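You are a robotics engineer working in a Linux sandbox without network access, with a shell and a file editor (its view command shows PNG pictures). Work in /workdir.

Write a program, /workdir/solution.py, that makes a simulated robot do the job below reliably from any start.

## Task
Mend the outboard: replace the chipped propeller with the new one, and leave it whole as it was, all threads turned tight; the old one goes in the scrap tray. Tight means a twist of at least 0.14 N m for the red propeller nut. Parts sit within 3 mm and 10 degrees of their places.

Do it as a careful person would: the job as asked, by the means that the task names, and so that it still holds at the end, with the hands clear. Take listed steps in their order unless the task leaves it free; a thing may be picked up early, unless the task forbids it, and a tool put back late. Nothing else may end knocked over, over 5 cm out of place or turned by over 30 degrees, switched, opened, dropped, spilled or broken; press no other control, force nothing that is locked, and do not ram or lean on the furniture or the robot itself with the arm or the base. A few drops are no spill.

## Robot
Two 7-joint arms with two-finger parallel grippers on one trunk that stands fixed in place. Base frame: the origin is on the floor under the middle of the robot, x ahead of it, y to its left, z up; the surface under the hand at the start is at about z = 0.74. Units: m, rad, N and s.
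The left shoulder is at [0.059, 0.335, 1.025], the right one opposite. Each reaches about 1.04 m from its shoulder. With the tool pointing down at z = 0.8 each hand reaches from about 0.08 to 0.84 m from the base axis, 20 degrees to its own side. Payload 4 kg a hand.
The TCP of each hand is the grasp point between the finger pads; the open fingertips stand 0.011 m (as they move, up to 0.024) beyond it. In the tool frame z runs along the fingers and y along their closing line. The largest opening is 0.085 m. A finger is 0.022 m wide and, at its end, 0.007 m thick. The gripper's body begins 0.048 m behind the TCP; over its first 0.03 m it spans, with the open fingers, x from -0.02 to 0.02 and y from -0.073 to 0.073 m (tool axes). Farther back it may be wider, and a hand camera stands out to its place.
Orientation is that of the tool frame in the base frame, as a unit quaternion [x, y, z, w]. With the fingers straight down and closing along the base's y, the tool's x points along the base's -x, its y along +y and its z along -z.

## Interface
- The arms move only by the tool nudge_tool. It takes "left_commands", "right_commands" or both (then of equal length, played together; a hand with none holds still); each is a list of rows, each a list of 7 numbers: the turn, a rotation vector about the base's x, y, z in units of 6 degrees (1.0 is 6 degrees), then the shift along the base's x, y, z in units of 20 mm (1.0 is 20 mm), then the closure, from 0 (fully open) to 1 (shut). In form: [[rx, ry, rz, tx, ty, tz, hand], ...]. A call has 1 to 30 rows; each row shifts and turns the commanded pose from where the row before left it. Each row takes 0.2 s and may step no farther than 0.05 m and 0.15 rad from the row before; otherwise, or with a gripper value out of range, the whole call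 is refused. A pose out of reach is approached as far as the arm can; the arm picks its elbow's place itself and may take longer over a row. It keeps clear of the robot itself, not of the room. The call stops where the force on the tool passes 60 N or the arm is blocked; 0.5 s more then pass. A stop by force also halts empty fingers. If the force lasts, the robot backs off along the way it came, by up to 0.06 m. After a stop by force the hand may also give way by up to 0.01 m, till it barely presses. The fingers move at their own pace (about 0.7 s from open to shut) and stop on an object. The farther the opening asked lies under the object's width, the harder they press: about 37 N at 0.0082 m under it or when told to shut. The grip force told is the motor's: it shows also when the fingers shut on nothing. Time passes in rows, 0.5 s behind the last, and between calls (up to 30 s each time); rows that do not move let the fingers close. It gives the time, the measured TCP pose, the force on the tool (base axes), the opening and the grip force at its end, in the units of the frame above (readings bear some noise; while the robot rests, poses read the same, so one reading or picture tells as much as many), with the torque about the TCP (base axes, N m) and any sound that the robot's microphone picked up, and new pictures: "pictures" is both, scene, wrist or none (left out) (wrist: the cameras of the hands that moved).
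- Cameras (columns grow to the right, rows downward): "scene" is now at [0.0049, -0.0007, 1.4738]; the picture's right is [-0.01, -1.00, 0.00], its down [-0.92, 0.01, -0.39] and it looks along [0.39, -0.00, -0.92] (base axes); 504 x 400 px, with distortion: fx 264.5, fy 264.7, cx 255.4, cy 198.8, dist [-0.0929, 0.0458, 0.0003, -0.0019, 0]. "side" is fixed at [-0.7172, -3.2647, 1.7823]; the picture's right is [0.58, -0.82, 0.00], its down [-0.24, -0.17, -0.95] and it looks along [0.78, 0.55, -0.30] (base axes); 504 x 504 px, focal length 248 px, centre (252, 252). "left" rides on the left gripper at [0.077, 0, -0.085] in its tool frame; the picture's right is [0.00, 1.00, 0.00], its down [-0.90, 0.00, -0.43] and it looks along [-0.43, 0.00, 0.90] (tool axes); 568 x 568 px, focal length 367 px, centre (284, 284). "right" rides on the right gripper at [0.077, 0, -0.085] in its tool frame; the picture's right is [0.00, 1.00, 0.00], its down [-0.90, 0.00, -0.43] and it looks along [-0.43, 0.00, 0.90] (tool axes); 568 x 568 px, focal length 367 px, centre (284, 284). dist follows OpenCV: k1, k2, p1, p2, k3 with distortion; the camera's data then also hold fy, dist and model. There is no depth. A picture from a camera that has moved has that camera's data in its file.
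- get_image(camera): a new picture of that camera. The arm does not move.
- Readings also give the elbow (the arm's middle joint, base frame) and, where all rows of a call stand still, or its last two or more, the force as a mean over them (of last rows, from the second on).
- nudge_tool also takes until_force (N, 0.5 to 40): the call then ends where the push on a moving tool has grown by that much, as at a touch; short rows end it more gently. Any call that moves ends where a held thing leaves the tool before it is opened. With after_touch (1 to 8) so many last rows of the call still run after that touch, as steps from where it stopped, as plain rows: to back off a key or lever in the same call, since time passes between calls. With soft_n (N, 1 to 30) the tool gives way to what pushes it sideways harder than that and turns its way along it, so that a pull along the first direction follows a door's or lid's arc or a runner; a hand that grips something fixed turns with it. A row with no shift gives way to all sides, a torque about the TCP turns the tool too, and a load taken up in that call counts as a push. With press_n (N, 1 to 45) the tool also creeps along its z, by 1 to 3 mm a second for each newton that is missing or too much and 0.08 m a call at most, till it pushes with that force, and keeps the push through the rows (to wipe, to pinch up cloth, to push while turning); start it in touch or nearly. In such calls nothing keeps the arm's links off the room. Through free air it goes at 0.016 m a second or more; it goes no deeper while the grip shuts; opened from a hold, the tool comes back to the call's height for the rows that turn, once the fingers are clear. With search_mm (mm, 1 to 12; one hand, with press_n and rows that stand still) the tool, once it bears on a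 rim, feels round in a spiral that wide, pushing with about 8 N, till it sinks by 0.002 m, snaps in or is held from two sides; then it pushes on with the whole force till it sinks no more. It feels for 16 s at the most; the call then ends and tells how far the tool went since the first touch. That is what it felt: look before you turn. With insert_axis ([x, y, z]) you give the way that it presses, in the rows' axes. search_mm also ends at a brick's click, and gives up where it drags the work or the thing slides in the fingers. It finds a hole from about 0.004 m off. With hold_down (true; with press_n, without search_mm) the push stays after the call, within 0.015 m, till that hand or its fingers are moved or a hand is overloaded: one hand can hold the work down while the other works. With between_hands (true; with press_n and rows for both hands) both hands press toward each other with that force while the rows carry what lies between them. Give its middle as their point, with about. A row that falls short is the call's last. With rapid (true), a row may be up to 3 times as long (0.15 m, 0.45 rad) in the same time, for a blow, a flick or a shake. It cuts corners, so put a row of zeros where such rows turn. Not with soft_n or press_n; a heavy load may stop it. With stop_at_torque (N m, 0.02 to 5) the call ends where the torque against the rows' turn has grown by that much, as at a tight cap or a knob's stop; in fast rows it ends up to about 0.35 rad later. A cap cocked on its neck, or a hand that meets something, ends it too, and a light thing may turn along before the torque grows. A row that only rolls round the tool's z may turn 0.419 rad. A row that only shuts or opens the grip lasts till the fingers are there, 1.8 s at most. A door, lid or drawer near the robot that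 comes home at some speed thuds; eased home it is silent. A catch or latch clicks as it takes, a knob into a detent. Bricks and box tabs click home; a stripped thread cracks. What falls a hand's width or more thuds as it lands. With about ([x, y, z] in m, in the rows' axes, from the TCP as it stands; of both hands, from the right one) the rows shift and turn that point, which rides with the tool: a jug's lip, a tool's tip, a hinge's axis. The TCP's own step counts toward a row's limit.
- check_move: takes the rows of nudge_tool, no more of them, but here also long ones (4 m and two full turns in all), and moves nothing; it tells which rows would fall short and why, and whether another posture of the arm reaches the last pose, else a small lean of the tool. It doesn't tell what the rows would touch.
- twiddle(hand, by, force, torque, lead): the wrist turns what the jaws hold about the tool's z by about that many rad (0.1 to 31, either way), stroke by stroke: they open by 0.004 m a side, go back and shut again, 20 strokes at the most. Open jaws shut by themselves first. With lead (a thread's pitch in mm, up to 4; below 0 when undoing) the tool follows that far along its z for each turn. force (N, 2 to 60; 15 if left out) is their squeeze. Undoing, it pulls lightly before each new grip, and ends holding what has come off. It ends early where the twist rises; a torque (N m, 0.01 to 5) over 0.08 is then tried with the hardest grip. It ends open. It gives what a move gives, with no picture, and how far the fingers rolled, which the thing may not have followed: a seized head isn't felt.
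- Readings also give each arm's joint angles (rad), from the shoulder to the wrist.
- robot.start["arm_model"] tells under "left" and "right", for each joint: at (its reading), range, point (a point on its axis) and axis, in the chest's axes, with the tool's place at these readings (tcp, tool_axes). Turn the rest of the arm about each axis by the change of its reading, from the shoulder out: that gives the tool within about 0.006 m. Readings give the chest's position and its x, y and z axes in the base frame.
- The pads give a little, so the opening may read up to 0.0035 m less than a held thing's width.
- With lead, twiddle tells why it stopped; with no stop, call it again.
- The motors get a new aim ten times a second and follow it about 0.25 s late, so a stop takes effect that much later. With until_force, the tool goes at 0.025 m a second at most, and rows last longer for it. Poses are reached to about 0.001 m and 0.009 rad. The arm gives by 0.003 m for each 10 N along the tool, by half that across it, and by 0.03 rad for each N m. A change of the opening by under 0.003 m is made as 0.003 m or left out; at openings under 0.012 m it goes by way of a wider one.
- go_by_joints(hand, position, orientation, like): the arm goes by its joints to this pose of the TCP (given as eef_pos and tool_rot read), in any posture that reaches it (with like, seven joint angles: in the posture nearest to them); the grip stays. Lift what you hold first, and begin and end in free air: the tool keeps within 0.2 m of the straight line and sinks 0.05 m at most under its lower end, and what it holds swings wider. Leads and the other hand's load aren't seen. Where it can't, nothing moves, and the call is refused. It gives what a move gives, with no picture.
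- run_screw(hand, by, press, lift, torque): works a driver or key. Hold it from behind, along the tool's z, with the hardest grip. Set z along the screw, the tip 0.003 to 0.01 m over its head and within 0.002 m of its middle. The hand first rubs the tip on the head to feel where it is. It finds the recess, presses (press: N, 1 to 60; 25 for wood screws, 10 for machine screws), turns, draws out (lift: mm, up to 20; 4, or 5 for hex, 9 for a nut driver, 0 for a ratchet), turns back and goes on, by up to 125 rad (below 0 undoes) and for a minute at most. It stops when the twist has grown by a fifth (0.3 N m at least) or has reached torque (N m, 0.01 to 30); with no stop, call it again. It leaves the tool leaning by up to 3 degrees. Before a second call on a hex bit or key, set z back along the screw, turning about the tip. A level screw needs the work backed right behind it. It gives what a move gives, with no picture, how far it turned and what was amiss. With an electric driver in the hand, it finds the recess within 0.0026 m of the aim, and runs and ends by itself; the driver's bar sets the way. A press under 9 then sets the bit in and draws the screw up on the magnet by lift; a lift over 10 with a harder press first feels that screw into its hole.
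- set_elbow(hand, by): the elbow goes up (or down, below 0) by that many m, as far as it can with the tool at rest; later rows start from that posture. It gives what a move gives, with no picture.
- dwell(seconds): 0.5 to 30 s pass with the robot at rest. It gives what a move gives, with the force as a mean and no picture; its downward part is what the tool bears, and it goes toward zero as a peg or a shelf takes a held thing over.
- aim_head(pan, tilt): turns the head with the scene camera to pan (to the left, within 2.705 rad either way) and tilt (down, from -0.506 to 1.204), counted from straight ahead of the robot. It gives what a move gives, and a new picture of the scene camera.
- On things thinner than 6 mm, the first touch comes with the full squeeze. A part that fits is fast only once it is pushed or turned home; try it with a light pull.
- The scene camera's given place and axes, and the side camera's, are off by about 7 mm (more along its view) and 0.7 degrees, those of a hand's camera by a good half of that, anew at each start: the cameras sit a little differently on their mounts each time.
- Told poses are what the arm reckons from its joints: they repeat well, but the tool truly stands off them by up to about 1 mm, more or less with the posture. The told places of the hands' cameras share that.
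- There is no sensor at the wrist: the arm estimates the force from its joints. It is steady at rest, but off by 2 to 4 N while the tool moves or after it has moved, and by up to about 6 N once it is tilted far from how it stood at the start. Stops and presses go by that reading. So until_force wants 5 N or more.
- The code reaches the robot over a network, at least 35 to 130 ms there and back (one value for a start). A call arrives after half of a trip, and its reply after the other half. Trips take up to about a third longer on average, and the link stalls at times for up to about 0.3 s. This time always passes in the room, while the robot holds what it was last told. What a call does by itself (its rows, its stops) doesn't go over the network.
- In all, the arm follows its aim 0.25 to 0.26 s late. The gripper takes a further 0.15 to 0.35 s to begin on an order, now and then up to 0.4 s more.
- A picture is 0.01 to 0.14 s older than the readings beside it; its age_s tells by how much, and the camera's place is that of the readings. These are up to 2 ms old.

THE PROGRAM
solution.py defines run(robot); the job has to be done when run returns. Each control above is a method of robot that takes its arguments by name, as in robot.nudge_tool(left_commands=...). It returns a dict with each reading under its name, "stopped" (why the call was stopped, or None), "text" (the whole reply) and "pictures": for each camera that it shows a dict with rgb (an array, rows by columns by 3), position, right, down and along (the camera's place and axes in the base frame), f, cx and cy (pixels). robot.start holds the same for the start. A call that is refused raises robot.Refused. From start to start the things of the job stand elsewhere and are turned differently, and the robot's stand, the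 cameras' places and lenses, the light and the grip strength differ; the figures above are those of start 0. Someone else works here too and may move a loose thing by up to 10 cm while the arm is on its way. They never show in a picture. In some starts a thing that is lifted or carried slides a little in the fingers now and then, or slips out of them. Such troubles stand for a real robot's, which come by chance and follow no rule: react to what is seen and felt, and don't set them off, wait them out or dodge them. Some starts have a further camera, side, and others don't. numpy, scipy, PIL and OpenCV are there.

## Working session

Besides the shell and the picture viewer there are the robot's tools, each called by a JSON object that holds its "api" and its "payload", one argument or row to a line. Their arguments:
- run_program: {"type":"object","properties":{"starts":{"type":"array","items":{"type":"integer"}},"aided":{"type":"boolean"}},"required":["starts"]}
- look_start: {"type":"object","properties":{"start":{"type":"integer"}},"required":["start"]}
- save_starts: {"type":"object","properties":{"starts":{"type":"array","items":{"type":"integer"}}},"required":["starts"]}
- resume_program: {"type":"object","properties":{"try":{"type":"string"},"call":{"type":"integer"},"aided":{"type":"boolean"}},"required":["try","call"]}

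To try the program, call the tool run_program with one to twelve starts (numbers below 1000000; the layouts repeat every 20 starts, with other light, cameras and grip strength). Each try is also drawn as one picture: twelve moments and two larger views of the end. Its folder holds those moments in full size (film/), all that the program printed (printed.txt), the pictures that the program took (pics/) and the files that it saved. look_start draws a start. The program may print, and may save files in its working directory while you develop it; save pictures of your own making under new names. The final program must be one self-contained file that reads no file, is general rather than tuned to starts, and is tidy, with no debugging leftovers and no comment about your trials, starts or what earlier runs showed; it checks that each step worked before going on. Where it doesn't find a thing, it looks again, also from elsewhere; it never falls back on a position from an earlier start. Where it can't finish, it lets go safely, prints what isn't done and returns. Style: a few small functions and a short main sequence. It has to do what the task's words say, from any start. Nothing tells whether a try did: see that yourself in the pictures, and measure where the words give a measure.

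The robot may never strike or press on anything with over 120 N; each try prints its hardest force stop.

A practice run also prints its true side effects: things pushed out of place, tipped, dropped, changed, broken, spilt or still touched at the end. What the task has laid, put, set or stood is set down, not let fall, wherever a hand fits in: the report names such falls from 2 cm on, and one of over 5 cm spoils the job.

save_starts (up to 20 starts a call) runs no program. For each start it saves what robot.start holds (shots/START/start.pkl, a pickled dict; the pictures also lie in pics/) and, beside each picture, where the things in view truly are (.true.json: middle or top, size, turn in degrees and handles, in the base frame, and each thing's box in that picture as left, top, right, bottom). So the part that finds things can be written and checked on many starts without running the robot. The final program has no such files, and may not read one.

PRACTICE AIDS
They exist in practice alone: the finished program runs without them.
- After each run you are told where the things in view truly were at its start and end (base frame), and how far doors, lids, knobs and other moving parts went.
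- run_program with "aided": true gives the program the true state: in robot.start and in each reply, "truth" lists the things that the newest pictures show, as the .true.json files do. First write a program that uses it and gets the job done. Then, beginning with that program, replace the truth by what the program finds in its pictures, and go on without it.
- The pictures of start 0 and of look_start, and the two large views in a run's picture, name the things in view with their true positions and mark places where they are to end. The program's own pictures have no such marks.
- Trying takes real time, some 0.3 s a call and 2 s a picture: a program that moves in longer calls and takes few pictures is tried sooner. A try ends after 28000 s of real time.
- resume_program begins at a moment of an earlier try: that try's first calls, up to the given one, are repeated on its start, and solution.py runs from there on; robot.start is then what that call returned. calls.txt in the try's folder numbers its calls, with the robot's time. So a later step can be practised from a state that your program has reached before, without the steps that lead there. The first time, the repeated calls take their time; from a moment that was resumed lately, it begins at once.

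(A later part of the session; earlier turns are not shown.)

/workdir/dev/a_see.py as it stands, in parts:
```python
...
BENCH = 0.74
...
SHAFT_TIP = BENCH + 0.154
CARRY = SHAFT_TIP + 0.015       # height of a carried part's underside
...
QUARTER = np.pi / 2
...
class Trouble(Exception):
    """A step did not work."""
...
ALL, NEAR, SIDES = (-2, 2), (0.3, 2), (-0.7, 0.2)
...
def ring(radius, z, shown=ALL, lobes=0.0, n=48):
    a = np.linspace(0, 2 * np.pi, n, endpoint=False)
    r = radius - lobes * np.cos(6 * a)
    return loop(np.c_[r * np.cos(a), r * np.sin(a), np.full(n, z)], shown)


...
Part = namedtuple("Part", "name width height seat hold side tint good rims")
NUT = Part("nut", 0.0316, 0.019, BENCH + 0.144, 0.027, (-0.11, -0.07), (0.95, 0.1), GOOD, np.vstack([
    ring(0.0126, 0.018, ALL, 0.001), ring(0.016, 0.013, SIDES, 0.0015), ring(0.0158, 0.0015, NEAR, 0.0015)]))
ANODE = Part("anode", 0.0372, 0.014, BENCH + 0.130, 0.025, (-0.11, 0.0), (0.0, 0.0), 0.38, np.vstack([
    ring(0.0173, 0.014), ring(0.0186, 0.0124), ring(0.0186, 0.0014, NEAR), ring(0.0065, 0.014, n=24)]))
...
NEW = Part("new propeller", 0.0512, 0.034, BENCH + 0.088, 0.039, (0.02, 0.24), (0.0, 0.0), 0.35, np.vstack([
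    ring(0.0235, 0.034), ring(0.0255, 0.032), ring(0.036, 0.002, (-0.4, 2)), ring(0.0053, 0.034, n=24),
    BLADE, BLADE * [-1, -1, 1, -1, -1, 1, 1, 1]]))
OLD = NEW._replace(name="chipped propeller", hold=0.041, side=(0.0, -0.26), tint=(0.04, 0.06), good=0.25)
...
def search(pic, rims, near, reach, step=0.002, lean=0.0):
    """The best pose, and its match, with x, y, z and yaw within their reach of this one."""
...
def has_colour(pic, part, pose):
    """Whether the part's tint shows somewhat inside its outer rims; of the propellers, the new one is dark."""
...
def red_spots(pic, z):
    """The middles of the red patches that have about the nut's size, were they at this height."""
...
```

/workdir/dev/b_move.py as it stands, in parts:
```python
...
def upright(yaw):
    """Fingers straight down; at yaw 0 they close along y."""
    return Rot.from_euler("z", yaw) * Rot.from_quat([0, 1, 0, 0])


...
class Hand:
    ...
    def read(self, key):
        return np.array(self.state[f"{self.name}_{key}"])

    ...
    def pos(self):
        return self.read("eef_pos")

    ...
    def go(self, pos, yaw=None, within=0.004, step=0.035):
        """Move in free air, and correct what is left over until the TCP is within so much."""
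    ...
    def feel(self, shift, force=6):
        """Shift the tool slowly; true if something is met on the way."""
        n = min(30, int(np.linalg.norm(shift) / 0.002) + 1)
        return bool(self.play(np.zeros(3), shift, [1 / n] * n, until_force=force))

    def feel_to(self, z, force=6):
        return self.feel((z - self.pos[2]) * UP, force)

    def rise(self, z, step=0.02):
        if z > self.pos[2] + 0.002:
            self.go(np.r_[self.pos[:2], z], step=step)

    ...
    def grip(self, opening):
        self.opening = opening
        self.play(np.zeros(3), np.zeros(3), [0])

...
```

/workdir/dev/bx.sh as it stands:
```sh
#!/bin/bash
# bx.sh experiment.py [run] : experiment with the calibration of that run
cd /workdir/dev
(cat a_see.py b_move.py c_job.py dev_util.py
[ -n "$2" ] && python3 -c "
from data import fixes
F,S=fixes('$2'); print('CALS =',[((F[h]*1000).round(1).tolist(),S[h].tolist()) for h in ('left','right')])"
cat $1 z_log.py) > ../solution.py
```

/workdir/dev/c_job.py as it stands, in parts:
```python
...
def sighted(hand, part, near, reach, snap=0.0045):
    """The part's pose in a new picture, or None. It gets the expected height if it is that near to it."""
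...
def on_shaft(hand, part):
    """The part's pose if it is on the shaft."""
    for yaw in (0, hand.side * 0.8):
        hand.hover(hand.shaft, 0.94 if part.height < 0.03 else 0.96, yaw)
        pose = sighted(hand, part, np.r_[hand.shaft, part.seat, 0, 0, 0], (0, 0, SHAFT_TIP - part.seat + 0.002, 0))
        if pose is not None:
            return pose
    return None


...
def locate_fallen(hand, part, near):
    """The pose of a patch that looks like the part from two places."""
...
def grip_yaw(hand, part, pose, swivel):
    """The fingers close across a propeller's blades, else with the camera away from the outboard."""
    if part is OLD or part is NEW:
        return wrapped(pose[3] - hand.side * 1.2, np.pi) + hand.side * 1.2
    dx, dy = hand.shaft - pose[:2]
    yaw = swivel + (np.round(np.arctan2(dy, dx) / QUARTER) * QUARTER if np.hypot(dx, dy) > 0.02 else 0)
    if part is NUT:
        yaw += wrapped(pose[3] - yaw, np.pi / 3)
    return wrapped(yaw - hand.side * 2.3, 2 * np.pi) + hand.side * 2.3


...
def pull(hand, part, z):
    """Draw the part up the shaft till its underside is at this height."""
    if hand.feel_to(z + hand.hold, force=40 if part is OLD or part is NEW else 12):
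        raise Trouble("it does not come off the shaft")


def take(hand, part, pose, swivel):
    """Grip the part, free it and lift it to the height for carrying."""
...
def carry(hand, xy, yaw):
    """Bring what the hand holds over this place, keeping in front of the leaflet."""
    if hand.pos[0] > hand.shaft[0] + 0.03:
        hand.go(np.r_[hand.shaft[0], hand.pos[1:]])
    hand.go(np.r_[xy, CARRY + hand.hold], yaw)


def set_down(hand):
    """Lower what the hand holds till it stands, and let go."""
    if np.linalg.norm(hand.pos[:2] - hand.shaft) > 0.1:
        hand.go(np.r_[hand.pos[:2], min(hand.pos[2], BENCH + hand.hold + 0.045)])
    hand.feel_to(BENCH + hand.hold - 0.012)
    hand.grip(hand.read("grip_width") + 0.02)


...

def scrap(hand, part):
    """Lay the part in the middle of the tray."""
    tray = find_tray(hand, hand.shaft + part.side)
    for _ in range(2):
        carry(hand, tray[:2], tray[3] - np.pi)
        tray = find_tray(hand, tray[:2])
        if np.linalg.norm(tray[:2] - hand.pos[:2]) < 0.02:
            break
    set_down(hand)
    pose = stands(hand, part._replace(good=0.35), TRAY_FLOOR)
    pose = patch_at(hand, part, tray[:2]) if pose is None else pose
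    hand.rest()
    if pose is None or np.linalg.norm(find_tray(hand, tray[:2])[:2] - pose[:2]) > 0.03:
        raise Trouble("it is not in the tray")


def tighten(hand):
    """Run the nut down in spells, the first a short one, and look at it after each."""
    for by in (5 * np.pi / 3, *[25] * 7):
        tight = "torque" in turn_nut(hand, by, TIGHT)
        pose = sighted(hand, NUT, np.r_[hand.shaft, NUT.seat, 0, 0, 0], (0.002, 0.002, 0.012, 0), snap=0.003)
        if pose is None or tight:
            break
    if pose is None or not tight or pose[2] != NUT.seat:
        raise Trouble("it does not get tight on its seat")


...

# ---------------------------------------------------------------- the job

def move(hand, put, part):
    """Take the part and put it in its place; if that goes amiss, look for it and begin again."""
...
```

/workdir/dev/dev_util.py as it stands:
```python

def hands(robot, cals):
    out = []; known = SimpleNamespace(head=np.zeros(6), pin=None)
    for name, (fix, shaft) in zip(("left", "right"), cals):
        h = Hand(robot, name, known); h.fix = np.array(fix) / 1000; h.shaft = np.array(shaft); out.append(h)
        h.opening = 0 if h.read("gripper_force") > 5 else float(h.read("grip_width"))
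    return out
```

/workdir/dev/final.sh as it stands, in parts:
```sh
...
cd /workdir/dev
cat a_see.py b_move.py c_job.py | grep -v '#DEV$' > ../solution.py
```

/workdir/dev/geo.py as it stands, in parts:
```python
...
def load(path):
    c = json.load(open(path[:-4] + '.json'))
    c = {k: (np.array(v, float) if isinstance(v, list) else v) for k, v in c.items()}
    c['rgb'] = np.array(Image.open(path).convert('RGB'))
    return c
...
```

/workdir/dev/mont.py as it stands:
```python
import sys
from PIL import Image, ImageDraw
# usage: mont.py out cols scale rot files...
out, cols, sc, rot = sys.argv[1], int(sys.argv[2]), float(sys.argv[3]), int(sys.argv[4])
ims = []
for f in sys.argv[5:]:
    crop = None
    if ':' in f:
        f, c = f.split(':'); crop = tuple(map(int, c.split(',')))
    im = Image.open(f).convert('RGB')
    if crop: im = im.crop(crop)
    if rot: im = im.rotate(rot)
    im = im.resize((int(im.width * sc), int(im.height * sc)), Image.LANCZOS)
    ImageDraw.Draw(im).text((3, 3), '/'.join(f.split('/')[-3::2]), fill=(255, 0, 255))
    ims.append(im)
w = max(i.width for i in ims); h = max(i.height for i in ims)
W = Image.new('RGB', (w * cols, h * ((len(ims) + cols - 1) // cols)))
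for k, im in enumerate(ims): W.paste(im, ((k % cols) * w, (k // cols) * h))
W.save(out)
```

```bash
cd /workdir && ls runs/052_start205/pics | tr '\n' ' '; ls runs/052_start205/film; python3 dev/mont.py m1.png 2 1 0 runs/052_start205/pics/000_scene.png $(ls runs/052_start205/pics/*right.png | tail -1)
```

```text
000_left.json 000_left.png 000_right.json 000_right.png 000_scene.json 000_scene.png 000_side.json 000_side.png 001_scene.json 001_scene.png 002_scene.json 002_scene.png 003_scene.json 003_scene.png 004_scene.json 004_scene.png 005_scene.json 005_scene.png 006_scene.json 006_scene.png 007_scene.json 007_scene.png 008_scene.json 008_scene.png 026_left.json 026_left.png 033_left.json 033_left.png 036_left.json 036_left.png 039_left.json 039_left.png 043_left.json 043_left.png 048_right.json 048_right.png 051_right.json 051_right.png 053_right.json 053_right.png 056_right.json 056_right.png 058_right.json 058_right.png 062_right.json 062_right.png 066_right.json 066_right.png 089_right.json 089_right.png 093_right.json 093_right.png 095_right.json 095_right.png 097_right.json 097_right.png 099_right.json 099_right.png 102_right.json 102_right.png 104_right.json 104_right.png 106_right.json 106_right.png 108_right.json 108_right.png 111_right.json 111_right.png 113_right.json 113_right.png 115_right.json 115_right.png 123_right.json 123_right.png 125_right.json 125_right.png 127_right.json 127_right.png 129_right.json 129_right.png 131_right.json 131_right.png 134_right.json 134_right.png 136_right.json 136_right.png 138_right.json 138_right.png 140_right.json 140_right.png 142_right.json 142_right.png 144_right.json 144_right.png 152_right.json 152_right.png 154_right.json 154_right.png 156_right.json 156_right.png 158_right.json 158_right.png 161_right.json 161_right.png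 163_right.json 163_right.png 165_right.json 165_right.png 167_right.json 167_right.png 169_right.json 169_right.png 171_right.json 171_right.png 174_right.json 174_right.png 181_right.json 181_right.png 183_right.json 183_right.png 185_right.json 185_right.png 188_right.json 188_right.png 190_right.json 190_right.png 192_right.json 192_right.png 194_right.json 194_right.png 196_right.json 196_right.png 198_right.json 198_right.png 201_right.json 201_right.png 203_right.json 203_right.png 210_right.json 210_right.png 212_right.json 212_right.png 214_right.json 214_right.png 217_right.json 217_right.png 219_right.json 219_right.png 221_right.json 221_right.png 223_right.json 223_right.png 225_right.json 225_right.png 227_right.json 227_right.png 229_right.json 229_right.png 231_right.json 231_right.png 239_right.json 239_right.png 241_right.json 241_right.png 243_right.json 243_right.png 245_right.json 245_right.png 248_right.json 248_right.png 250_right.json 250_right.png 252_right.json 252_right.png 254_right.json 254_right.png 256_right.json 256_right.png 258_right.json 258_right.png 260_right.json 260_right.png 268_right.json 268_right.png 270_right.json 270_right.png 272_right.json 272_right.png 274_right.json 274_right.png 276_right.json 276_right.png 278_right.json 278_right.png 280_right.json 280_right.png 283_right.json 283_right.png 285_right.json 285_right.png 287_right.json 287_right.png 289_right.json 289_right.png 00_0s.png
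01_6s.png
02_10s.png
03_31s.png
04_58s.png
05_80s.png
06_171s.png
07_333s.png
08_415s.png
09_522s.png
10_612s.png
11_752s.png
```

View /workdir/m1.png

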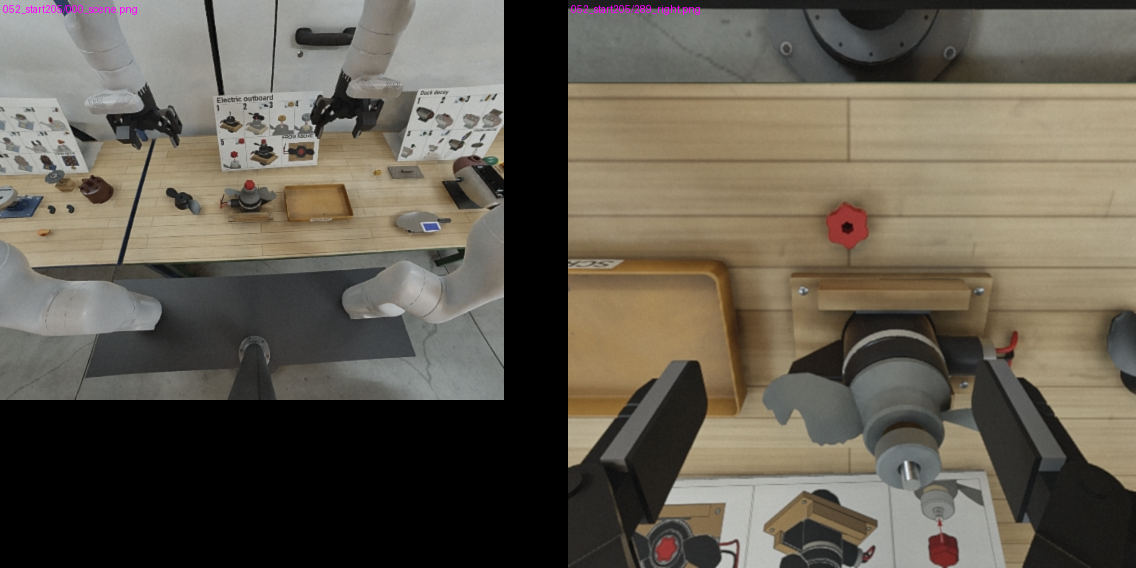

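```bash
cd /workdir/dev && cat > t21.py <<'EOF'
import sys; sys.path.insert(0,'/workdir/dev')
from data import *
from a_see import *
from geo import load
from multiprocessing import Pool
OVER=np.vstack([ring(0.0158,0.0178,ALL,0.0015), ring(0.016,0.006,NEAR,0.0015), ring(0.0045,0.019,n=24)])
def one(f):
    p=load(f)
    S=[s for s in red_spots(p,BENCH+0.012) if abs(s[0]-0.32)<0.05 and abs(s[1]+0.04)<0.08]
    if not S: return None
    s=S[0]
    a=search(p,NUT.rims,np.r_[s[:2],BENCH,0,0,0],(0.01,0.01,0,0.5))
    b=search(p,OVER,np.r_[s[:2],BENCH,0,0,0],(0.01,0.01,0,0.5))
    return f.split('/')[-3][-8:]+' '+f.split('/')[-1], s.round(3), p['position'].round(2), round(a[1],2), round(b[1],2), has_colour(p,NUT,b[0])
F=sorted(glob.glob('/workdir/runs/052_start205/pics/*right.png'))[8:60]
F+=[f for r in ('061_start30[0-5]',) for f in sorted(glob.glob(f'/workdir/runs/{r}/pics/*right.png'))[::4]]
with Pool(8) as P:
    for r in P.map(one,F):
        if r: print(*r)
EOF
nproc; time python3 t21.py 2>&1 | cut -c1-120 | head -90
```

```text
2
start205 089_right.png [ 0.312 -0.078  0.752] [ 0.24 -0.07  0.94] 0.27 0.26 True
start205 093_right.png [ 0.311 -0.078  0.752] [ 0.24 -0.07  1.03] 0.3 0.27 True
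start205 095_right.png [ 0.311 -0.079  0.752] [ 0.23 -0.05  1.03] 0.3 0.27 True
start205 097_right.png [ 0.311 -0.074  0.752] [ 0.22 -0.2   1.03] 0.36 0.34 True
start205 102_right.png [ 0.311 -0.085  0.752] [0.22 0.1  1.04] 0.34 0.31 True
start205 113_right.png [ 0.311 -0.079  0.752] [ 0.24 -0.07  1.04] 0.3 0.24 True
start205 115_right.png [ 0.311 -0.078  0.752] [ 0.23 -0.07  1.03] 0.3 0.26 True
start205 123_right.png [ 0.32  -0.046  0.752] [ 0.23 -0.03  1.04] 0.3 0.61 True
start205 125_right.png [ 0.32  -0.045  0.752] [ 0.22 -0.05  1.03] 0.3 0.62 True
start205 127_right.png [ 0.319 -0.048  0.752] [0.23 0.1  1.03] 0.28 0.59 False
start205 131_right.png [ 0.319 -0.043  0.752] [ 0.23 -0.2   1.03] 0.31 0.63 True
start205 142_right.png [ 0.32  -0.046  0.752] [ 0.23 -0.03  1.04] 0.29 0.61 True
start205 144_right.png [ 0.32  -0.045  0.752] [ 0.24 -0.04  1.03] 0.28 0.61 True
start205 152_right.png [ 0.32  -0.045  0.752] [ 0.24 -0.09  1.04] 0.29 0.6 True
start205 154_right.png [ 0.32  -0.045  0.752] [ 0.22 -0.05  1.03] 0.29 0.6 True
start205 156_right.png [ 0.319 -0.043  0.752] [ 0.22 -0.2   1.04] 0.3 0.63 True
start205 161_right.png [ 0.319 -0.047  0.752] [0.22 0.1  1.04] 0.31 0.59 False
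start205 171_right.png [ 0.32  -0.044  0.752] [ 0.24 -0.09  1.03] 0.27 0.6 True
start205 174_right.png [ 0.32  -0.045  0.752] [ 0.24 -0.04  1.03] 0.28 0.59 True
start205 181_right.png [ 0.32  -0.044  0.752] [ 0.24 -0.09  1.03] 0.3 0.61 True
start205 183_right.png [ 0.32  -0.045  0.752] [ 0.23 -0.05  1.03] 0.31 0.61 True
start205 185_right.png [ 0.319 -0.044  0.752] [ 0.22 -0.2   1.04] 0.31 0.63 True
start205 190_right.png [ 0.319 -0.048  0.752] [0.23 0.1  1.04] 0.29 0.6 False
start205 201_right.png [ 0.32  -0.044  0.752] [ 0.24 -0.09  1.04] 0.28 0.61 True
start205 203_right.png [ 0.32  -0.046  0.752] [ 0.24 -0.04  1.04] 0.27 0.6 True
start205 210_right.png [ 0.319 -0.044  0.752] [ 0.24 -0.08  1.04] 0.28 0.6 True
start205 212_right.png [ 0.32  -0.045  0.752] [ 0.23 -0.05  1.03] 0.31 0.62 True
start205 214_right.png [ 0.319 -0.044  0.752] [ 0.23 -0.2   1.03] 0.32 0.63 True
start205 219_right.png [ 0.319 -0.048  0.752] [0.22 0.1  1.04] 0.3 0.59 False
start301 092_right.png [0.308 0.028 0.752] [0.35 0.09 1.02] 0.54 0.41 True
start301 125_right.png [0.306 0.031 0.752] [0.24 0.16 0.94] 0.51 0.28 True
start301 209_right.png [0.308 0.028 0.752] [0.35 0.09 1.02] 0.56 0.42 True
start301 227_right.png [0.308 0.028 0.752] [0.24 0.09 0.88] 0.38 0.25 True
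start301 251_right.png [0.309 0.027 0.752] [0.24 0.02 0.89] 0.34 0.36 True
start302 092_right.png [ 0.354 -0.024  0.752] [0.4  0.04 1.01] 0.5 0.34 True
start302 126_right.png [ 0.352 -0.019  0.752] [0.29 0.11 0.94] 0.55 0.25 False
start302 209_right.png [ 0.353 -0.024  0.752] [0.4  0.04 1.02] 0.52 0.37 True
start302 228_right.png [ 0.353 -0.024  0.752] [0.4  0.04 1.02] 0.51 0.35 True
start304 089_right.png [0.36  0.026 0.752] [0.4  0.1  1.02] 0.58 0.42 True
start304 120_right.png [0.36  0.026 0.752] [0.29 0.1  0.95] 0.51 0.33 True
start304 142_right.png [0.36  0.025 0.752] [0.4  0.1  1.05] 0.59 0.43 True
start304 204_right.png [0.36  0.026 0.752] [0.29 0.17 1.03] 0.57 0.36 True
start304 221_right.png [0.36  0.026 0.752] [0.4  0.1  1.02] 0.57 0.43 True
start304 242_right.png [0.36  0.026 0.752] [0.4  0.1  1.02] 0.57 0.42 True
start305 106_right.png [ 0.312 -0.072  0.752] [ 0.24 -0.    0.94] 0.55 0.31 True
start305 130_right.png [ 0.316 -0.075  0.752] [ 0.35 -0.01  1.04] 0.55 0.41 True
start305 188_right.png [ 0.311 -0.069  0.752] [0.24 0.07 1.04] 0.55 0.28 True
start305 208_right.png [ 0.314 -0.075  0.752] [ 0.24 -0.01  1.04] 0.55 0.37 True
start305 227_right.png [ 0.314 -0.076  0.752] [ 0.24 -0.07  1.03] 0.57 0.43 True
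real	1m3.427s
user	1m39.224s
sys	0m24.078s
```

```bash
cd /workdir/dev && python3 - <<'EOF'
import re
def sub(f, a, b):
    s = open(f).read()
    assert s.count(a) == 1, (f, a, s.count(a))
    open(f, 'w').write(s.replace(a, b))
sub('a_see.py', '''ANODE = Part("anode"''', '''UPTURNED = NUT._replace(good=0.5, rims=np.vstack([
    ring(0.0158, 0.0178, ALL, 0.0015), ring(0.016, 0.006, NEAR, 0.0015), ring(0.0045, 0.019, n=24)]))
ANODE = Part("anode"''')
sub('c_job.py', '''(0, 0, SHAFT_TIP - part.seat + 0.002, 0))''', '''(0, 0, SHAFT_TIP - part.seat + 0.002, 0.5))''')
sub('c_job.py', '''(0.002, 0.002, 0.012, 0), snap''', '''(0.002, 0.002, 0.012, 0.5), snap''')
sub('c_job.py', '''    if part is NUT:
        yaw += wrapped''', '''    if part is NUT or part is UPTURNED:
        yaw += wrapped''')
sub('c_job.py', '''    """Draw the part up the shaft till its underside is at this height."""
    if hand.feel_to(z + hand.hold, force=40 if part is OLD or part is NEW else 12):''', '''    """Draw the part up the shaft till its underside is at least at this height."""
    if hand.pos[2] < z + hand.hold and hand.feel_to(z + hand.hold, force=40 if part is OLD or part is NEW else 12):''')
sub('c_job.py', '''def scrap(hand, part):''', '''def turn_over(hand):
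    """Turn the nut in the hand over, in two quarter turns that each lean the hand from side to side."""
    spot = hand.shaft + [-0.135, 0]
    carry(hand, spot, -QUARTER)
    set_down(hand)
    for hand.lean, height, opening in [(-0.4, 0.015, 0), (1.15, 0.008, 0.055)] * 2:
        tcp = np.r_[spot, BENCH + height] - (upright(-QUARTER) * Rot.from_euler("y", hand.lean)).apply([0, 0, 0.016])
        hand.rise(BENCH + 0.07, lean=False)
        hand.go(np.r_[tcp[:2], hand.pos[2]], -QUARTER, within=0.002)
        hand.feel_to(tcp[2])
        hand.grip(opening)
    hand.rise(BENCH + 0.1)


def scrap(hand, part):''')
EOF
grep -n "def take_fallen" -A22 c_job.py; grep -n "def move" -A24 c_job.py
```

```text
199:def take_fallen(hand, part, pose):
200-    """Lift the chipped propeller as it lies; push a small part that stands on its edge over."""
201-    yaw = grip_yaw(hand, OLD, pose, 0)
202-    hand.opening = 0.085 if part is OLD else 0.05
203-    hand.go(np.r_[pose[:2], hand.pos[2]], yaw)
204-    if hand.feel_to(BENCH + (0.032 if part is OLD else part.width + 0.013)):
205-        hand.rise(hand.pos[2] + 0.006)
206-    if part is not OLD:
207-        across = upright(yaw).apply([0, 0.045, 0])
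208-        hand.feel(across * np.sign(across[:2] @ (hand.shaft + part.side - pose[:2])))
209-        raise Trouble("it stood on its edge")
210-    hand.grip(0)
211-    hand.hold = hand.pos[2] - BENCH
212-    if not hand.gripping:
213-        raise Trouble("it is not in the fingers")
214-    hand.rise(CARRY + hand.hold)
215-
216-
217-# ---------------------------------------------------------------- putting
218-
219-def carry(hand, xy, yaw):
220-    """Bring what the hand holds over this place, keeping in front of the leaflet."""
221-    if hand.pos[0] > hand.shaft[0] + 0.03:
330:def move(hand, put, part):
331-    """Take the part and put it in its place; if that goes amiss, look for it and begin again."""
332-    spare = hand.shaft + part.side, -QUARTER if part is OLD else 0
333-    near = spare[0] if put is fit else hand.shaft
334-    for swivel in SWIVELS:
335-        try:
336-            pose = locate(hand, part, near)
337-            if pose is None:
338-                take_fallen(hand, part, locate_fallen(hand, part, near))
339-            else:
340-                if part is NEW and pose[2] == BENCH:
341-                    spare = pose[:2], grip_yaw(hand, part, pose, 0)
342-                take(hand, part, pose, swivel)
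343-            return put(hand, part)
344-        except (Trouble, hand.robot.Refused) as trouble:
345-            print(f"The {part.name}: {trouble}.")
346-            let_go(hand, *spare)
347-            near = hand.pos[:2]
348-            if 'nowhere' in str(trouble): break  #DEV
349-    raise Trouble(f"the {part.name} did not get to its place")
350-
351-
352-def get_ready(robot, left, right):
353-    """Find the outboard, bring both arms into their working postures and calibrate their cameras."""
354-    right.known.head, nut, cord = survey(robot)
```

```bash
cd /workdir/dev && python3 - <<'EOF'
def sub(f, a, b):
    s = open(f).read()
    assert s.count(a) == 1, (f, a, s.count(a))
    open(f, 'w').write(s.replace(a, b))
s = open('c_job.py').read()
i, j = s.index('def turn_over'), s.index('def scrap')
s = s[:i] + s[j:]
i, j = s.index('def take_fallen'), s.index('# ---------------------------------------------------------------- putting')
s = s[:i] + s[j:]
new = '''# ---------------------------------------------------------------- fallen parts

def turn_over(hand):
    """Turn the nut in the hand over, in two quarter turns that each lean the hand from side to side."""
    spot = hand.shaft + [-0.135, 0]
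    carry(hand, spot, -QUARTER)
    set_down(hand)
    for lean, height, opening in [(-0.4, 0.015, 0), (1.15, 0.008, 0.055)] * 2:
        hand.rise(BENCH + 0.07)
        hand.lean = lean
        hand.go(np.r_[spot - [0, 0.016 * np.sin(lean)], BENCH + 0.07], -QUARTER, within=0.002)
        hand.feel_to(BENCH + height + 0.016 * np.cos(lean))
        hand.grip(opening)
    hand.rise(BENCH + 0.1)


def take_fallen(hand, part, pose, swivel):
    """Lift the chipped propeller as it lies; turn the nut over, or topple a part that stands on its edge."""
    upturned = sighted(hand, UPTURNED, pose, (0.015, 0.015, 0, 0.5)) if part is NUT else None
    if upturned is not None:
        take(hand, UPTURNED, upturned, swivel)
        turn_over(hand)
        raise Trouble("it lay upside down")
    yaw = grip_yaw(hand, OLD, pose, 0)
    hand.opening = 0.085 if part is OLD else 0.05
    hand.go(np.r_[pose[:2], hand.pos[2]], yaw)
    if hand.feel_to(BENCH + (0.032 if part is OLD else part.width + 0.013)):
        hand.rise(hand.pos[2] + 0.006)
    if part is not OLD:
        across = upright(yaw).apply([0, 0.045, 0])
        hand.feel(across * np.sign(across[:2] @ (hand.shaft + part.side - pose[:2])))
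        raise Trouble("it stood on its edge")
    hand.grip(0)
    hand.hold = hand.pos[2] - BENCH
    if not hand.gripping:
        raise Trouble("it is not in the fingers")
    hand.rise(CARRY + hand.hold)


'''
k = s.index('# ---------------------------------------------------------------- the job')
s = s[:k] + new + s[k:]
s = s.replace('locate_fallen(hand, part, near))\n', 'locate_fallen(hand, part, near), swivel)\n')
open('c_job.py', 'w').write(s)
EOF
grep -n "come off its thread" -A3 ../runs/061_start301/log.txt | cut -c1-150 | head -5
cat > x12.py <<'EOF'

def run(robot):
    left, right = hands(robot, CALS)
    right.hold = NUT.hold
    turn_over(right)
    move(right, park, NUT)
EOF
./bx.sh x12.py 061_start301
```

```text
85:#61 t324 twiddle r {'by': -25, 'force': 30, 'lead': -1.5, 'torque': 0.6} [0.4233, 0.0947, 0.9237] [59.3 -0.5  0.5] F [1.5, 0.4, -0.2] w 0.0317 41.0
86-#62 t325 nudge_t r {'until_force': 12} [0.4233, 0.0949, 0.921] [59.3 -0.5  0.6] F [-0.2, 1.0, 0.4] w 0.0317 40.9 E 1.3  
87-#63 t326 nudge_t r  [0.4237, 0.0958, 0.937] [59.3 -0.1 -0.3] F [1.4, 1.5, 0.9] w 0.0317 40.7 E 1.304  
88-#64 t328 nudge_t r  [0.3127, 0.0237, 0.9356] [-0.1  0.5  0.2] F [0.8, 0.8, 0.3] w 0.0317 41.1 E 1.39  
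```

{"api": "resume_program", "payload": {
  "try": "061_start301",
  "call": 63,
  "aided": true
}}

```text
start 301: the program ran to its end; ended at 572 s after 104 calls; force stops 0; side effects: none; picture: runs/062_start301/film.png
truly, at the start (base frame, m): new propeller middle [0.37, 0.321, 0.757], turned -53.0 degrees; zinc anode middle [0.423, 0.095, 0.877], turned -90.0 degrees; red propeller nut middle [0.423, 0.095, 0.893], turned -90.0 degrees; chipped propeller middle [0.423, 0.095, 0.845], turned -90.0 degrees; scrap tray top [0.423, -0.167, 0.743], turned 90.0 degrees; scrap tray middle [0.423, -0.167, 0.755], turned -90.0 degrees
truly, at the end (base frame, m): new propeller middle [0.37, 0.321, 0.757], turned -53.0 degrees; zinc anode middle [0.423, 0.095, 0.877], turned -90.0 degrees; red propeller nut middle [0.313, 0.024, 0.749], turned -149.0 degrees; chipped propeller middle [0.423, 0.095, 0.845], turned -90.0 degrees; scrap tray top [0.423, -0.167, 0.743], turned 90.0 degrees; scrap tray middle [0.423, -0.167, 0.755], turned -90.0 degrees; distributor cap middle [0.513, 0.72, 0.79], turned -90.0 degrees; electric outboard leaflet middle [0.701, 0.107, 0.873], turned -86.0 degrees
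The nut: it lay upside down.
```

```bash
cd /workdir && cut -c1-230 runs/062_start301/log.txt | sed 's/TRUTH.*\["propnut/ ["propnut/; s/STOP stopped in row/STOP/' | grep -v "locate\|^#[2-4][0-9] " | cut -c1-170 | head -100
```

```text
#1 t332 nudge_t r  [0.2882, 0.0939, 0.9364] [-90.2   0.2  -0.1] F [1.3, -0.4, -0.5] w 0.0317 41.2 E 1.3882  
#2 t333 nudge_t r  [0.2886, 0.0936, 0.8123] [-90.2   0.2  -0.1] F [1.6, 0.5, -0.1] w 0.0317 40.7 E 1.3449  
#3 t339 nudge_t r {'until_force': 6} [0.2889, 0.0936, 0.7656] [-90.2   0.2  -0.1] F [1.1, 0.5, 1.3] w 0.0317 40.5 E 1.321 STOP 26 (right hand): the force on the tool chan
#4 t340 nudge_t r  [0.2889, 0.0935, 0.7656] [-90.2   0.2  -0.1] F [1.2, 0.8, 0.6] w 0.0518 0.1 E 1.321  
#5 t342 nudge_t r  [0.2881, 0.0932, 0.8101] [-90.2  -0.2   0. ] F [1.7, 0.8, -0.1] w 0.0518 0.0 E 1.3439  
#6 t343 nudge_t r  [0.288, 0.1007, 0.8101] [-89.9 -23.    0.1] F [0.8, 0.2, 1.4] w 0.0518 0.1 E 1.271  
#7 t348 nudge_t r {'until_force': 6} [0.2885, 0.101, 0.7703] [-89.8 -22.9   0.1] F [1.4, 0.7, 1.2] w 0.0518 0.0 E 1.25  
#8 t350 nudge_t r  [0.2884, 0.1009, 0.7704] [-89.8 -22.9   0.1] F [1.4, 0.6, 1.4] w 0.032 41.0 E 1.25  
#9 t351 nudge_t r  [0.2881, 0.1007, 0.81] [-89.8 -22.9   0.1] F [1.2, -0.1, 0.3] w 0.032 40.9 E 1.2709  
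#10 t355 nudge_t r  [0.288, 0.08, 0.8102] [-90.1  66.   -0.5] F [1.0, 0.4, 0.9] w 0.0317 40.7 E 1.1631  
#11 t361 nudge_t r {'until_force': 6} [0.288, 0.0801, 0.7639] [-90.   66.3  -0.3] F [0.8, -0.6, 2.6] w 0.0317 41.0 E 1.1071 STOP 26 (right hand): the force on the tool ch
#12 t362 nudge_t r  [0.2879, 0.0802, 0.764] [-90.   65.7  -0.3] F [0.8, 0.2, 1.8] w 0.055 0.1 E 1.111  
#13 t363 nudge_t r  [0.2881, 0.0798, 0.81] [-90.4  66.2  -0.4] F [0.6, 1.3, 1.1] w 0.055 0.0 E 1.162  
#14 t367 nudge_t r  [0.2888, 0.1015, 0.8103] [-89.8 -23.   -0.4] F [1.5, -0.2, 1.0] w 0.055 0.0 E 1.2742  
#15 t372 nudge_t r {'until_force': 6} [0.2884, 0.1008, 0.7696] [-89.8 -23.   -0.4] F [2.3, 0.6, 1.6] w 0.055 0.1 E 1.253  
#16 t373 nudge_t r  [0.2884, 0.1007, 0.7696] [-89.8 -23.   -0.4] F [2.4, 0.7, 1.8] w 0.0339 40.8 E 1.253  
#17 t375 nudge_t r  [0.2882, 0.1013, 0.8102] [-89.9 -23.    0.1] F [1.2, -0.1, 0.4] w 0.0339 40.6 E 1.2742  
#18 t378 nudge_t r  [0.2883, 0.079, 0.8107] [-90.7  65.8  -0.7] F [1.2, -0.6, 1.8] w 0.0339 41.1 E 1.1399  
#19 t385 nudge_t r {'until_force': 6} [0.288, 0.0794, 0.7595] [-90.1  66.2   0.1] F [0.6, -0.2, 1.7] w 0.0339 41.4 E 1.0789 STOP 29 (right hand): the force on the tool ch
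   on_shaft nut 0.19 tcp [-0.4 -0.  63.8] z 0.8757 yaw 77.0 tilt 0.0 col False (0.99, -0.35) err []
   on_shaft nut 0.18 tcp [ 1.  -0.1 62.3] z 0.8778 yaw 74.0 tilt 0.0 col False (0.99, -0.16) err []
#50 look r [0.397, 0.0437, 1.0349] TRUTH []
#51 t446 nudge_t r  [0.473, 0.1938, 0.9501] [ 0.2  0.1 -0.3] F [1.3, 0.4, 0.5] w 0.0851 0.1 E 1.2239  
#52 look r [0.3968, 0.193, 1.0352] TRUTH []
#53 t449 nudge_t r  [0.3031, 0.0443, 0.9496] [ 0.1 -0.1 -0. ] F [2.0, 0.0, 0.8] w 0.0851 0.0 E 1.365  
#54 look r [0.2267, 0.0436, 1.0343] TRUTH []
#55 t450 nudge_t r  [0.2867, 0.084, 0.9503] [ 0.1 -0.1 -0.1] F [1.6, 1.3, 1.1] w 0.0851 0.0 E 1.3539  
#56 look r [0.2104, 0.083, 1.035] TRUTH []
   patch [0.287 0.083 0.74  1.571 0.    0.   ] [0.2862     0.0844     0.74       1.57079633 0.         0.        ]
#57 look r [0.2105, 0.0829, 1.0351] TRUTH []
   take_fallen nut 0.66 tcp [ -1.5   1.6 210.3] z 0.74 yaw 107.0 tilt 0.0 col True (0.04, -0.84) err []
#58 t452 nudge_t r  [0.2898, 0.0852, 0.9503] [-12.9   0.    0.2] F [1.8, 1.0, 1.2] w 0.0493 0.1 E 1.3599  
#59 t459 nudge_t r {'until_force': 10} [0.2891, 0.085, 0.803] [-12.9   0.    0.1] F [1.3, 1.4, 1.1] w 0.0493 0.0 E 1.3051  
#60 look r [0.2146, 0.1012, 0.8881] TRUTH []
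   grasp nut 0.6 tcp [-0.6 -1.  64.7] z 0.7383 yaw 49.0 tilt 0.0 col True (0.01, -1.11) err []
#61 t461 nudge_t r  [0.2885, 0.0846, 0.7973] [-12.9   0.    0.2] F [2.8, 0.5, 0.3] w 0.0493 0.0 E 1.303  
#62 t464 nudge_t r {'until_force': 6} [0.289, 0.084, 0.7669] [-12.9   0.1   0.2] F [1.8, 0.0, 1.8] w 0.0493 0.0 E 1.2869  
#63 t466 nudge_t r  [0.2892, 0.0843, 0.7675] [-12.9   0.    0.3] F [2.3, -0.7, 2.6] w 0.0314 40.7 E 1.2881  
#64 t469 nudge_t r  [0.2885, 0.0844, 0.936] [-12.7  -0.2  -0.1] F [0.9, 1.1, 1.0] w 0.0314 40.6 E 1.3551  
#65 t472 nudge_t r  [0.289, 0.0945, 0.9367] [-89.8   0.   -0.2] F [1.3, 0.2, -0.2] w 0.0314 40.8 E 1.3779  
#66 t474 nudge_t r  [0.2885, 0.094, 0.8126] [-89.8   0.   -0.3] F [1.7, -0.2, 0.8] w 0.0314 41.0 E 1.3339  
#67 t480 nudge_t r {'until_force': 6} [0.2891, 0.0945, 0.7677] [-89.8   0.   -0.3] F [1.3, 1.1, 2.3] w 0.0314 40.8 E 1.3121 STOP 25 (right hand): the force on the tool ch
#68 t481 nudge_t r  [0.289, 0.0945, 0.7676] [-89.8   0.   -0.3] F [1.1, 1.5, 1.4] w 0.0515 0.0 E 1.3121  
#69 t482 nudge_t r  [0.2887, 0.0941, 0.81] [-89.8   0.2   0.3] F [2.6, -0.4, 0.3] w 0.0515 0.1 E 1.3349  
#70 t484 nudge_t r  [0.2882, 0.1007, 0.8105] [-90.3 -22.7  -0.1] F [2.2, 0.6, 2.4] w 0.0515 0.0 E 1.263  
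#71 t488 nudge_t r {'until_force': 6} [0.2885, 0.1007, 0.7707] [-90.3 -22.7  -0.1] F [1.2, 1.0, 0.7] w 0.0515 0.1 E 1.242  
#72 t490 nudge_t r  [0.2885, 0.1006, 0.7706] [-90.3 -22.7  -0.1] F [1.1, 0.9, 0.7] w 0.0304 40.7 E 1.242  
#73 t491 nudge_t r  [0.2887, 0.101, 0.8098] [-90.3 -23.1  -0. ] F [1.1, 0.5, 0.4] w 0.0304 41.0 E 1.2611  
#74 t495 nudge_t r  [0.2879, 0.0794, 0.8095] [-89.1  65.8   1.3] F [0.7, -0.2, 1.8] w 0.0304 40.5 E 1.1961  
#75 t501 nudge_t r {'until_force': 6} [0.2889, 0.0795, 0.763] [-88.7  65.7   1.7] F [1.3, -0.4, 3.0] w 0.0304 41.1 E 1.1398 STOP 27 (right hand): the force on the tool ch
#76 t502 nudge_t r  [0.2877, 0.0799, 0.763] [-88.7  65.7   1.7] F [1.4, -0.3, 2.6] w 0.055 0.0 E 1.1391  
#77 t504 nudge_t r  [0.2881, 0.0794, 0.8094] [-89.2  66.1  -0.5] F [1.0, -1.0, 0.6] w 0.055 0.1 E 1.195  
#78 t508 nudge_t r  [0.2882, 0.1008, 0.811] [-90.  -22.7   0.3] F [1.0, 0.6, 0.7] w 0.055 0.0 E 1.2741  
#79 t512 nudge_t r {'until_force': 6} [0.2885, 0.1006, 0.7683] [-90.1 -22.8   0.3] F [2.6, 1.0, 1.9] w 0.055 0.1 E 1.2519  
#80 t514 nudge_t r  [0.2883, 0.1004, 0.7683] [-90.  -22.8   0.2] F [2.6, 0.9, 2.1] w 0.0346 40.9 E 1.2519  
#81 t516 nudge_t r  [0.2878, 0.1007, 0.8102] [-90.  -23.1   0.2] F [1.0, 0.8, 0.6] w 0.0346 40.6 E 1.2729  
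#82 t520 nudge_t r  [0.2879, 0.08, 0.8109] [-90.1  66.1   0.1] F [0.7, 0.2, 1.9] w 0.0346 41.5 E 1.1651  
#83 t526 nudge_t r {'until_force': 6} [0.2882, 0.08, 0.7595] [-90.1  66.5   0.1] F [2.2, 0.1, 1.8] w 0.0346 40.9 E 1.1031 STOP 29 (right hand): the force on the tool chan
#84 t527 nudge_t r  [0.2882, 0.08, 0.7597] [-90.1  65.9   0.1] F [1.8, 0.2, 1.9] w 0.055 0.1 E 1.1072  
#85 t529 nudge_t r  [0.2874, 0.0795, 0.8403] [-90.   65.9   0.2] F [0.6, 0.3, 1.4] w 0.055 0.1 E 1.2021  
The nut: it lay upside down.
#86 t530 nudge_t r  [0.2875, 0.0795, 0.8402] [-90.   65.9   0.2] F [0.5, 0.2, 1.5] w 0.0752 0.0 E 1.2021  
#87 t533 nudge_t r  [0.2886, 0.08, 0.9501] [-89.5  65.8   0.3] F [0.3, 0.0, 1.8] w 0.0752 0.1 E 1.3119  
#88 t536 nudge_t r  [0.2885, 0.0801, 0.9498] [-89.7   0.2  -0.2] F [1.7, 0.5, 1.3] w 0.0851 0.1 E 1.3721  
#89 t540 nudge_t r  [0.287, 0.0793, 0.9496] [-0.2 -0.1  0.1] F [1.4, -0.1, 0.8] w 0.0851 0.1 E 1.325  
#90 look r [0.2106, 0.079, 1.0346]  ["propnut", [0.286, 0.089, 0.749], -149.0, 0], ["chi
#91 t542 nudge_t r  [0.2865, 0.0895, 0.9501] [ 0.3 -0.1 -0.5] F [1.9, -0.7, 1.3] w 0.0506 0.1 E 1.3199  
#92 t549 nudge_t r {'until_force': 10} [0.287, 0.0888, 0.8027] [ 0.3 -0.1 -0.5] F [2.9, -0.4, 1.5] w 0.0506 0.0 E 1.2599  
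#93 look r [0.2103, 0.0882, 0.8875]  ["propnut", [0.286, 0.089, 0.749], -149.0, 0], ["chippro", [0.423, 0.095, 0.845], -90.0, 0], ["sc
   grasp nut 0.51 tcp [ 1.   0.2 62.9] z 0.7398 yaw 121.0 tilt 0.0 col True (0.04, -1.0) err ([0.2, -0.5, 0.3], 'yaw', -149.0, 'tilt', 0)
#94 t551 nudge_t r  [0.286, 0.0891, 0.7969] [ 0.3 -0.1 -0. ] F [1.5, 0.4, -0.1] w 0.0506 0.1 E 1.2591  
#95 t554 nudge_t r {'until_force': 6} [0.2855, 0.0891, 0.7668] [ 0.3 -0.1 -0. ] F [1.9, -0.2, 1.4] w 0.0506 0.1 E 1.2431  
#96 t556 nudge_t r  [0.2856, 0.0891, 0.767] [-0.1 -0.1  0.1] F [2.3, 0.1, 1.4] w 0.0317 40.9 E 1.244  
#97 t558 nudge_t r  [0.2858, 0.0895, 0.9362] [-0.1 -0.1  0. ] F [1.5, -1.0, 1.0] w 0.0317 40.7 E 1.3159  
#98 t560 nudge_t r  [0.3127, 0.0235, 0.9363] [-0.1  0.2 -0. ] F [2.7, 0.1, 0.9] w 0.0317 41.0 E 1.3319  
#99 t562 nudge_t r  [0.3127, 0.0237, 0.8106] [0.  0.3 0.1] F [1.8, 0.1, 0.7] w 0.0317 40.9 E 1.2779  
#100 t567 nudge_t r {'until_force': 6} [0.313, 0.0237, 0.7671] [0.  0.2 0.1] F [1.6, -0.8, 0.6] w 0.0317 40.3 E 1.2568 STOP 25 (right hand): the force on the tool changed
#101 t569 nudge_t r  [0.3131, 0.0237, 0.7671] [0.  0.2 0.1] F [1.8, -0.7, 0.0] w 0.0518 0.2 E 1.2568  
#102 t571 nudge_t r  [0.3133, 0.0239, 0.8597] [-0.  -0.5  0.2] F [1.6, 0.5, 2.4] w 0.0518 0.0 E 1.307  
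#103 t572 nudge_t r  [0.3133, 0.0242, 0.8597] [-0.   0.1 -0.3] F [1.5, -0.5, 1.8] w 0.0851 0.0 E 1.305  
#104 look r [0.2368, 0.0237, 0.9449]  ["propnut", [0.313, 0.024, 0.749], -149.0, 0], ["chippro", [0.423, 0.095, 0.845], -90.0, 0], ["s
   stands nut 0.51 tcp [ -0.4  -0.2 119.7] z 0.74 yaw 1.0 tilt 0.0 col True (0.05, -0.85) err ([0.4, -0.7, 0.5], 'yaw', -149.0, 'tilt', 0)
```

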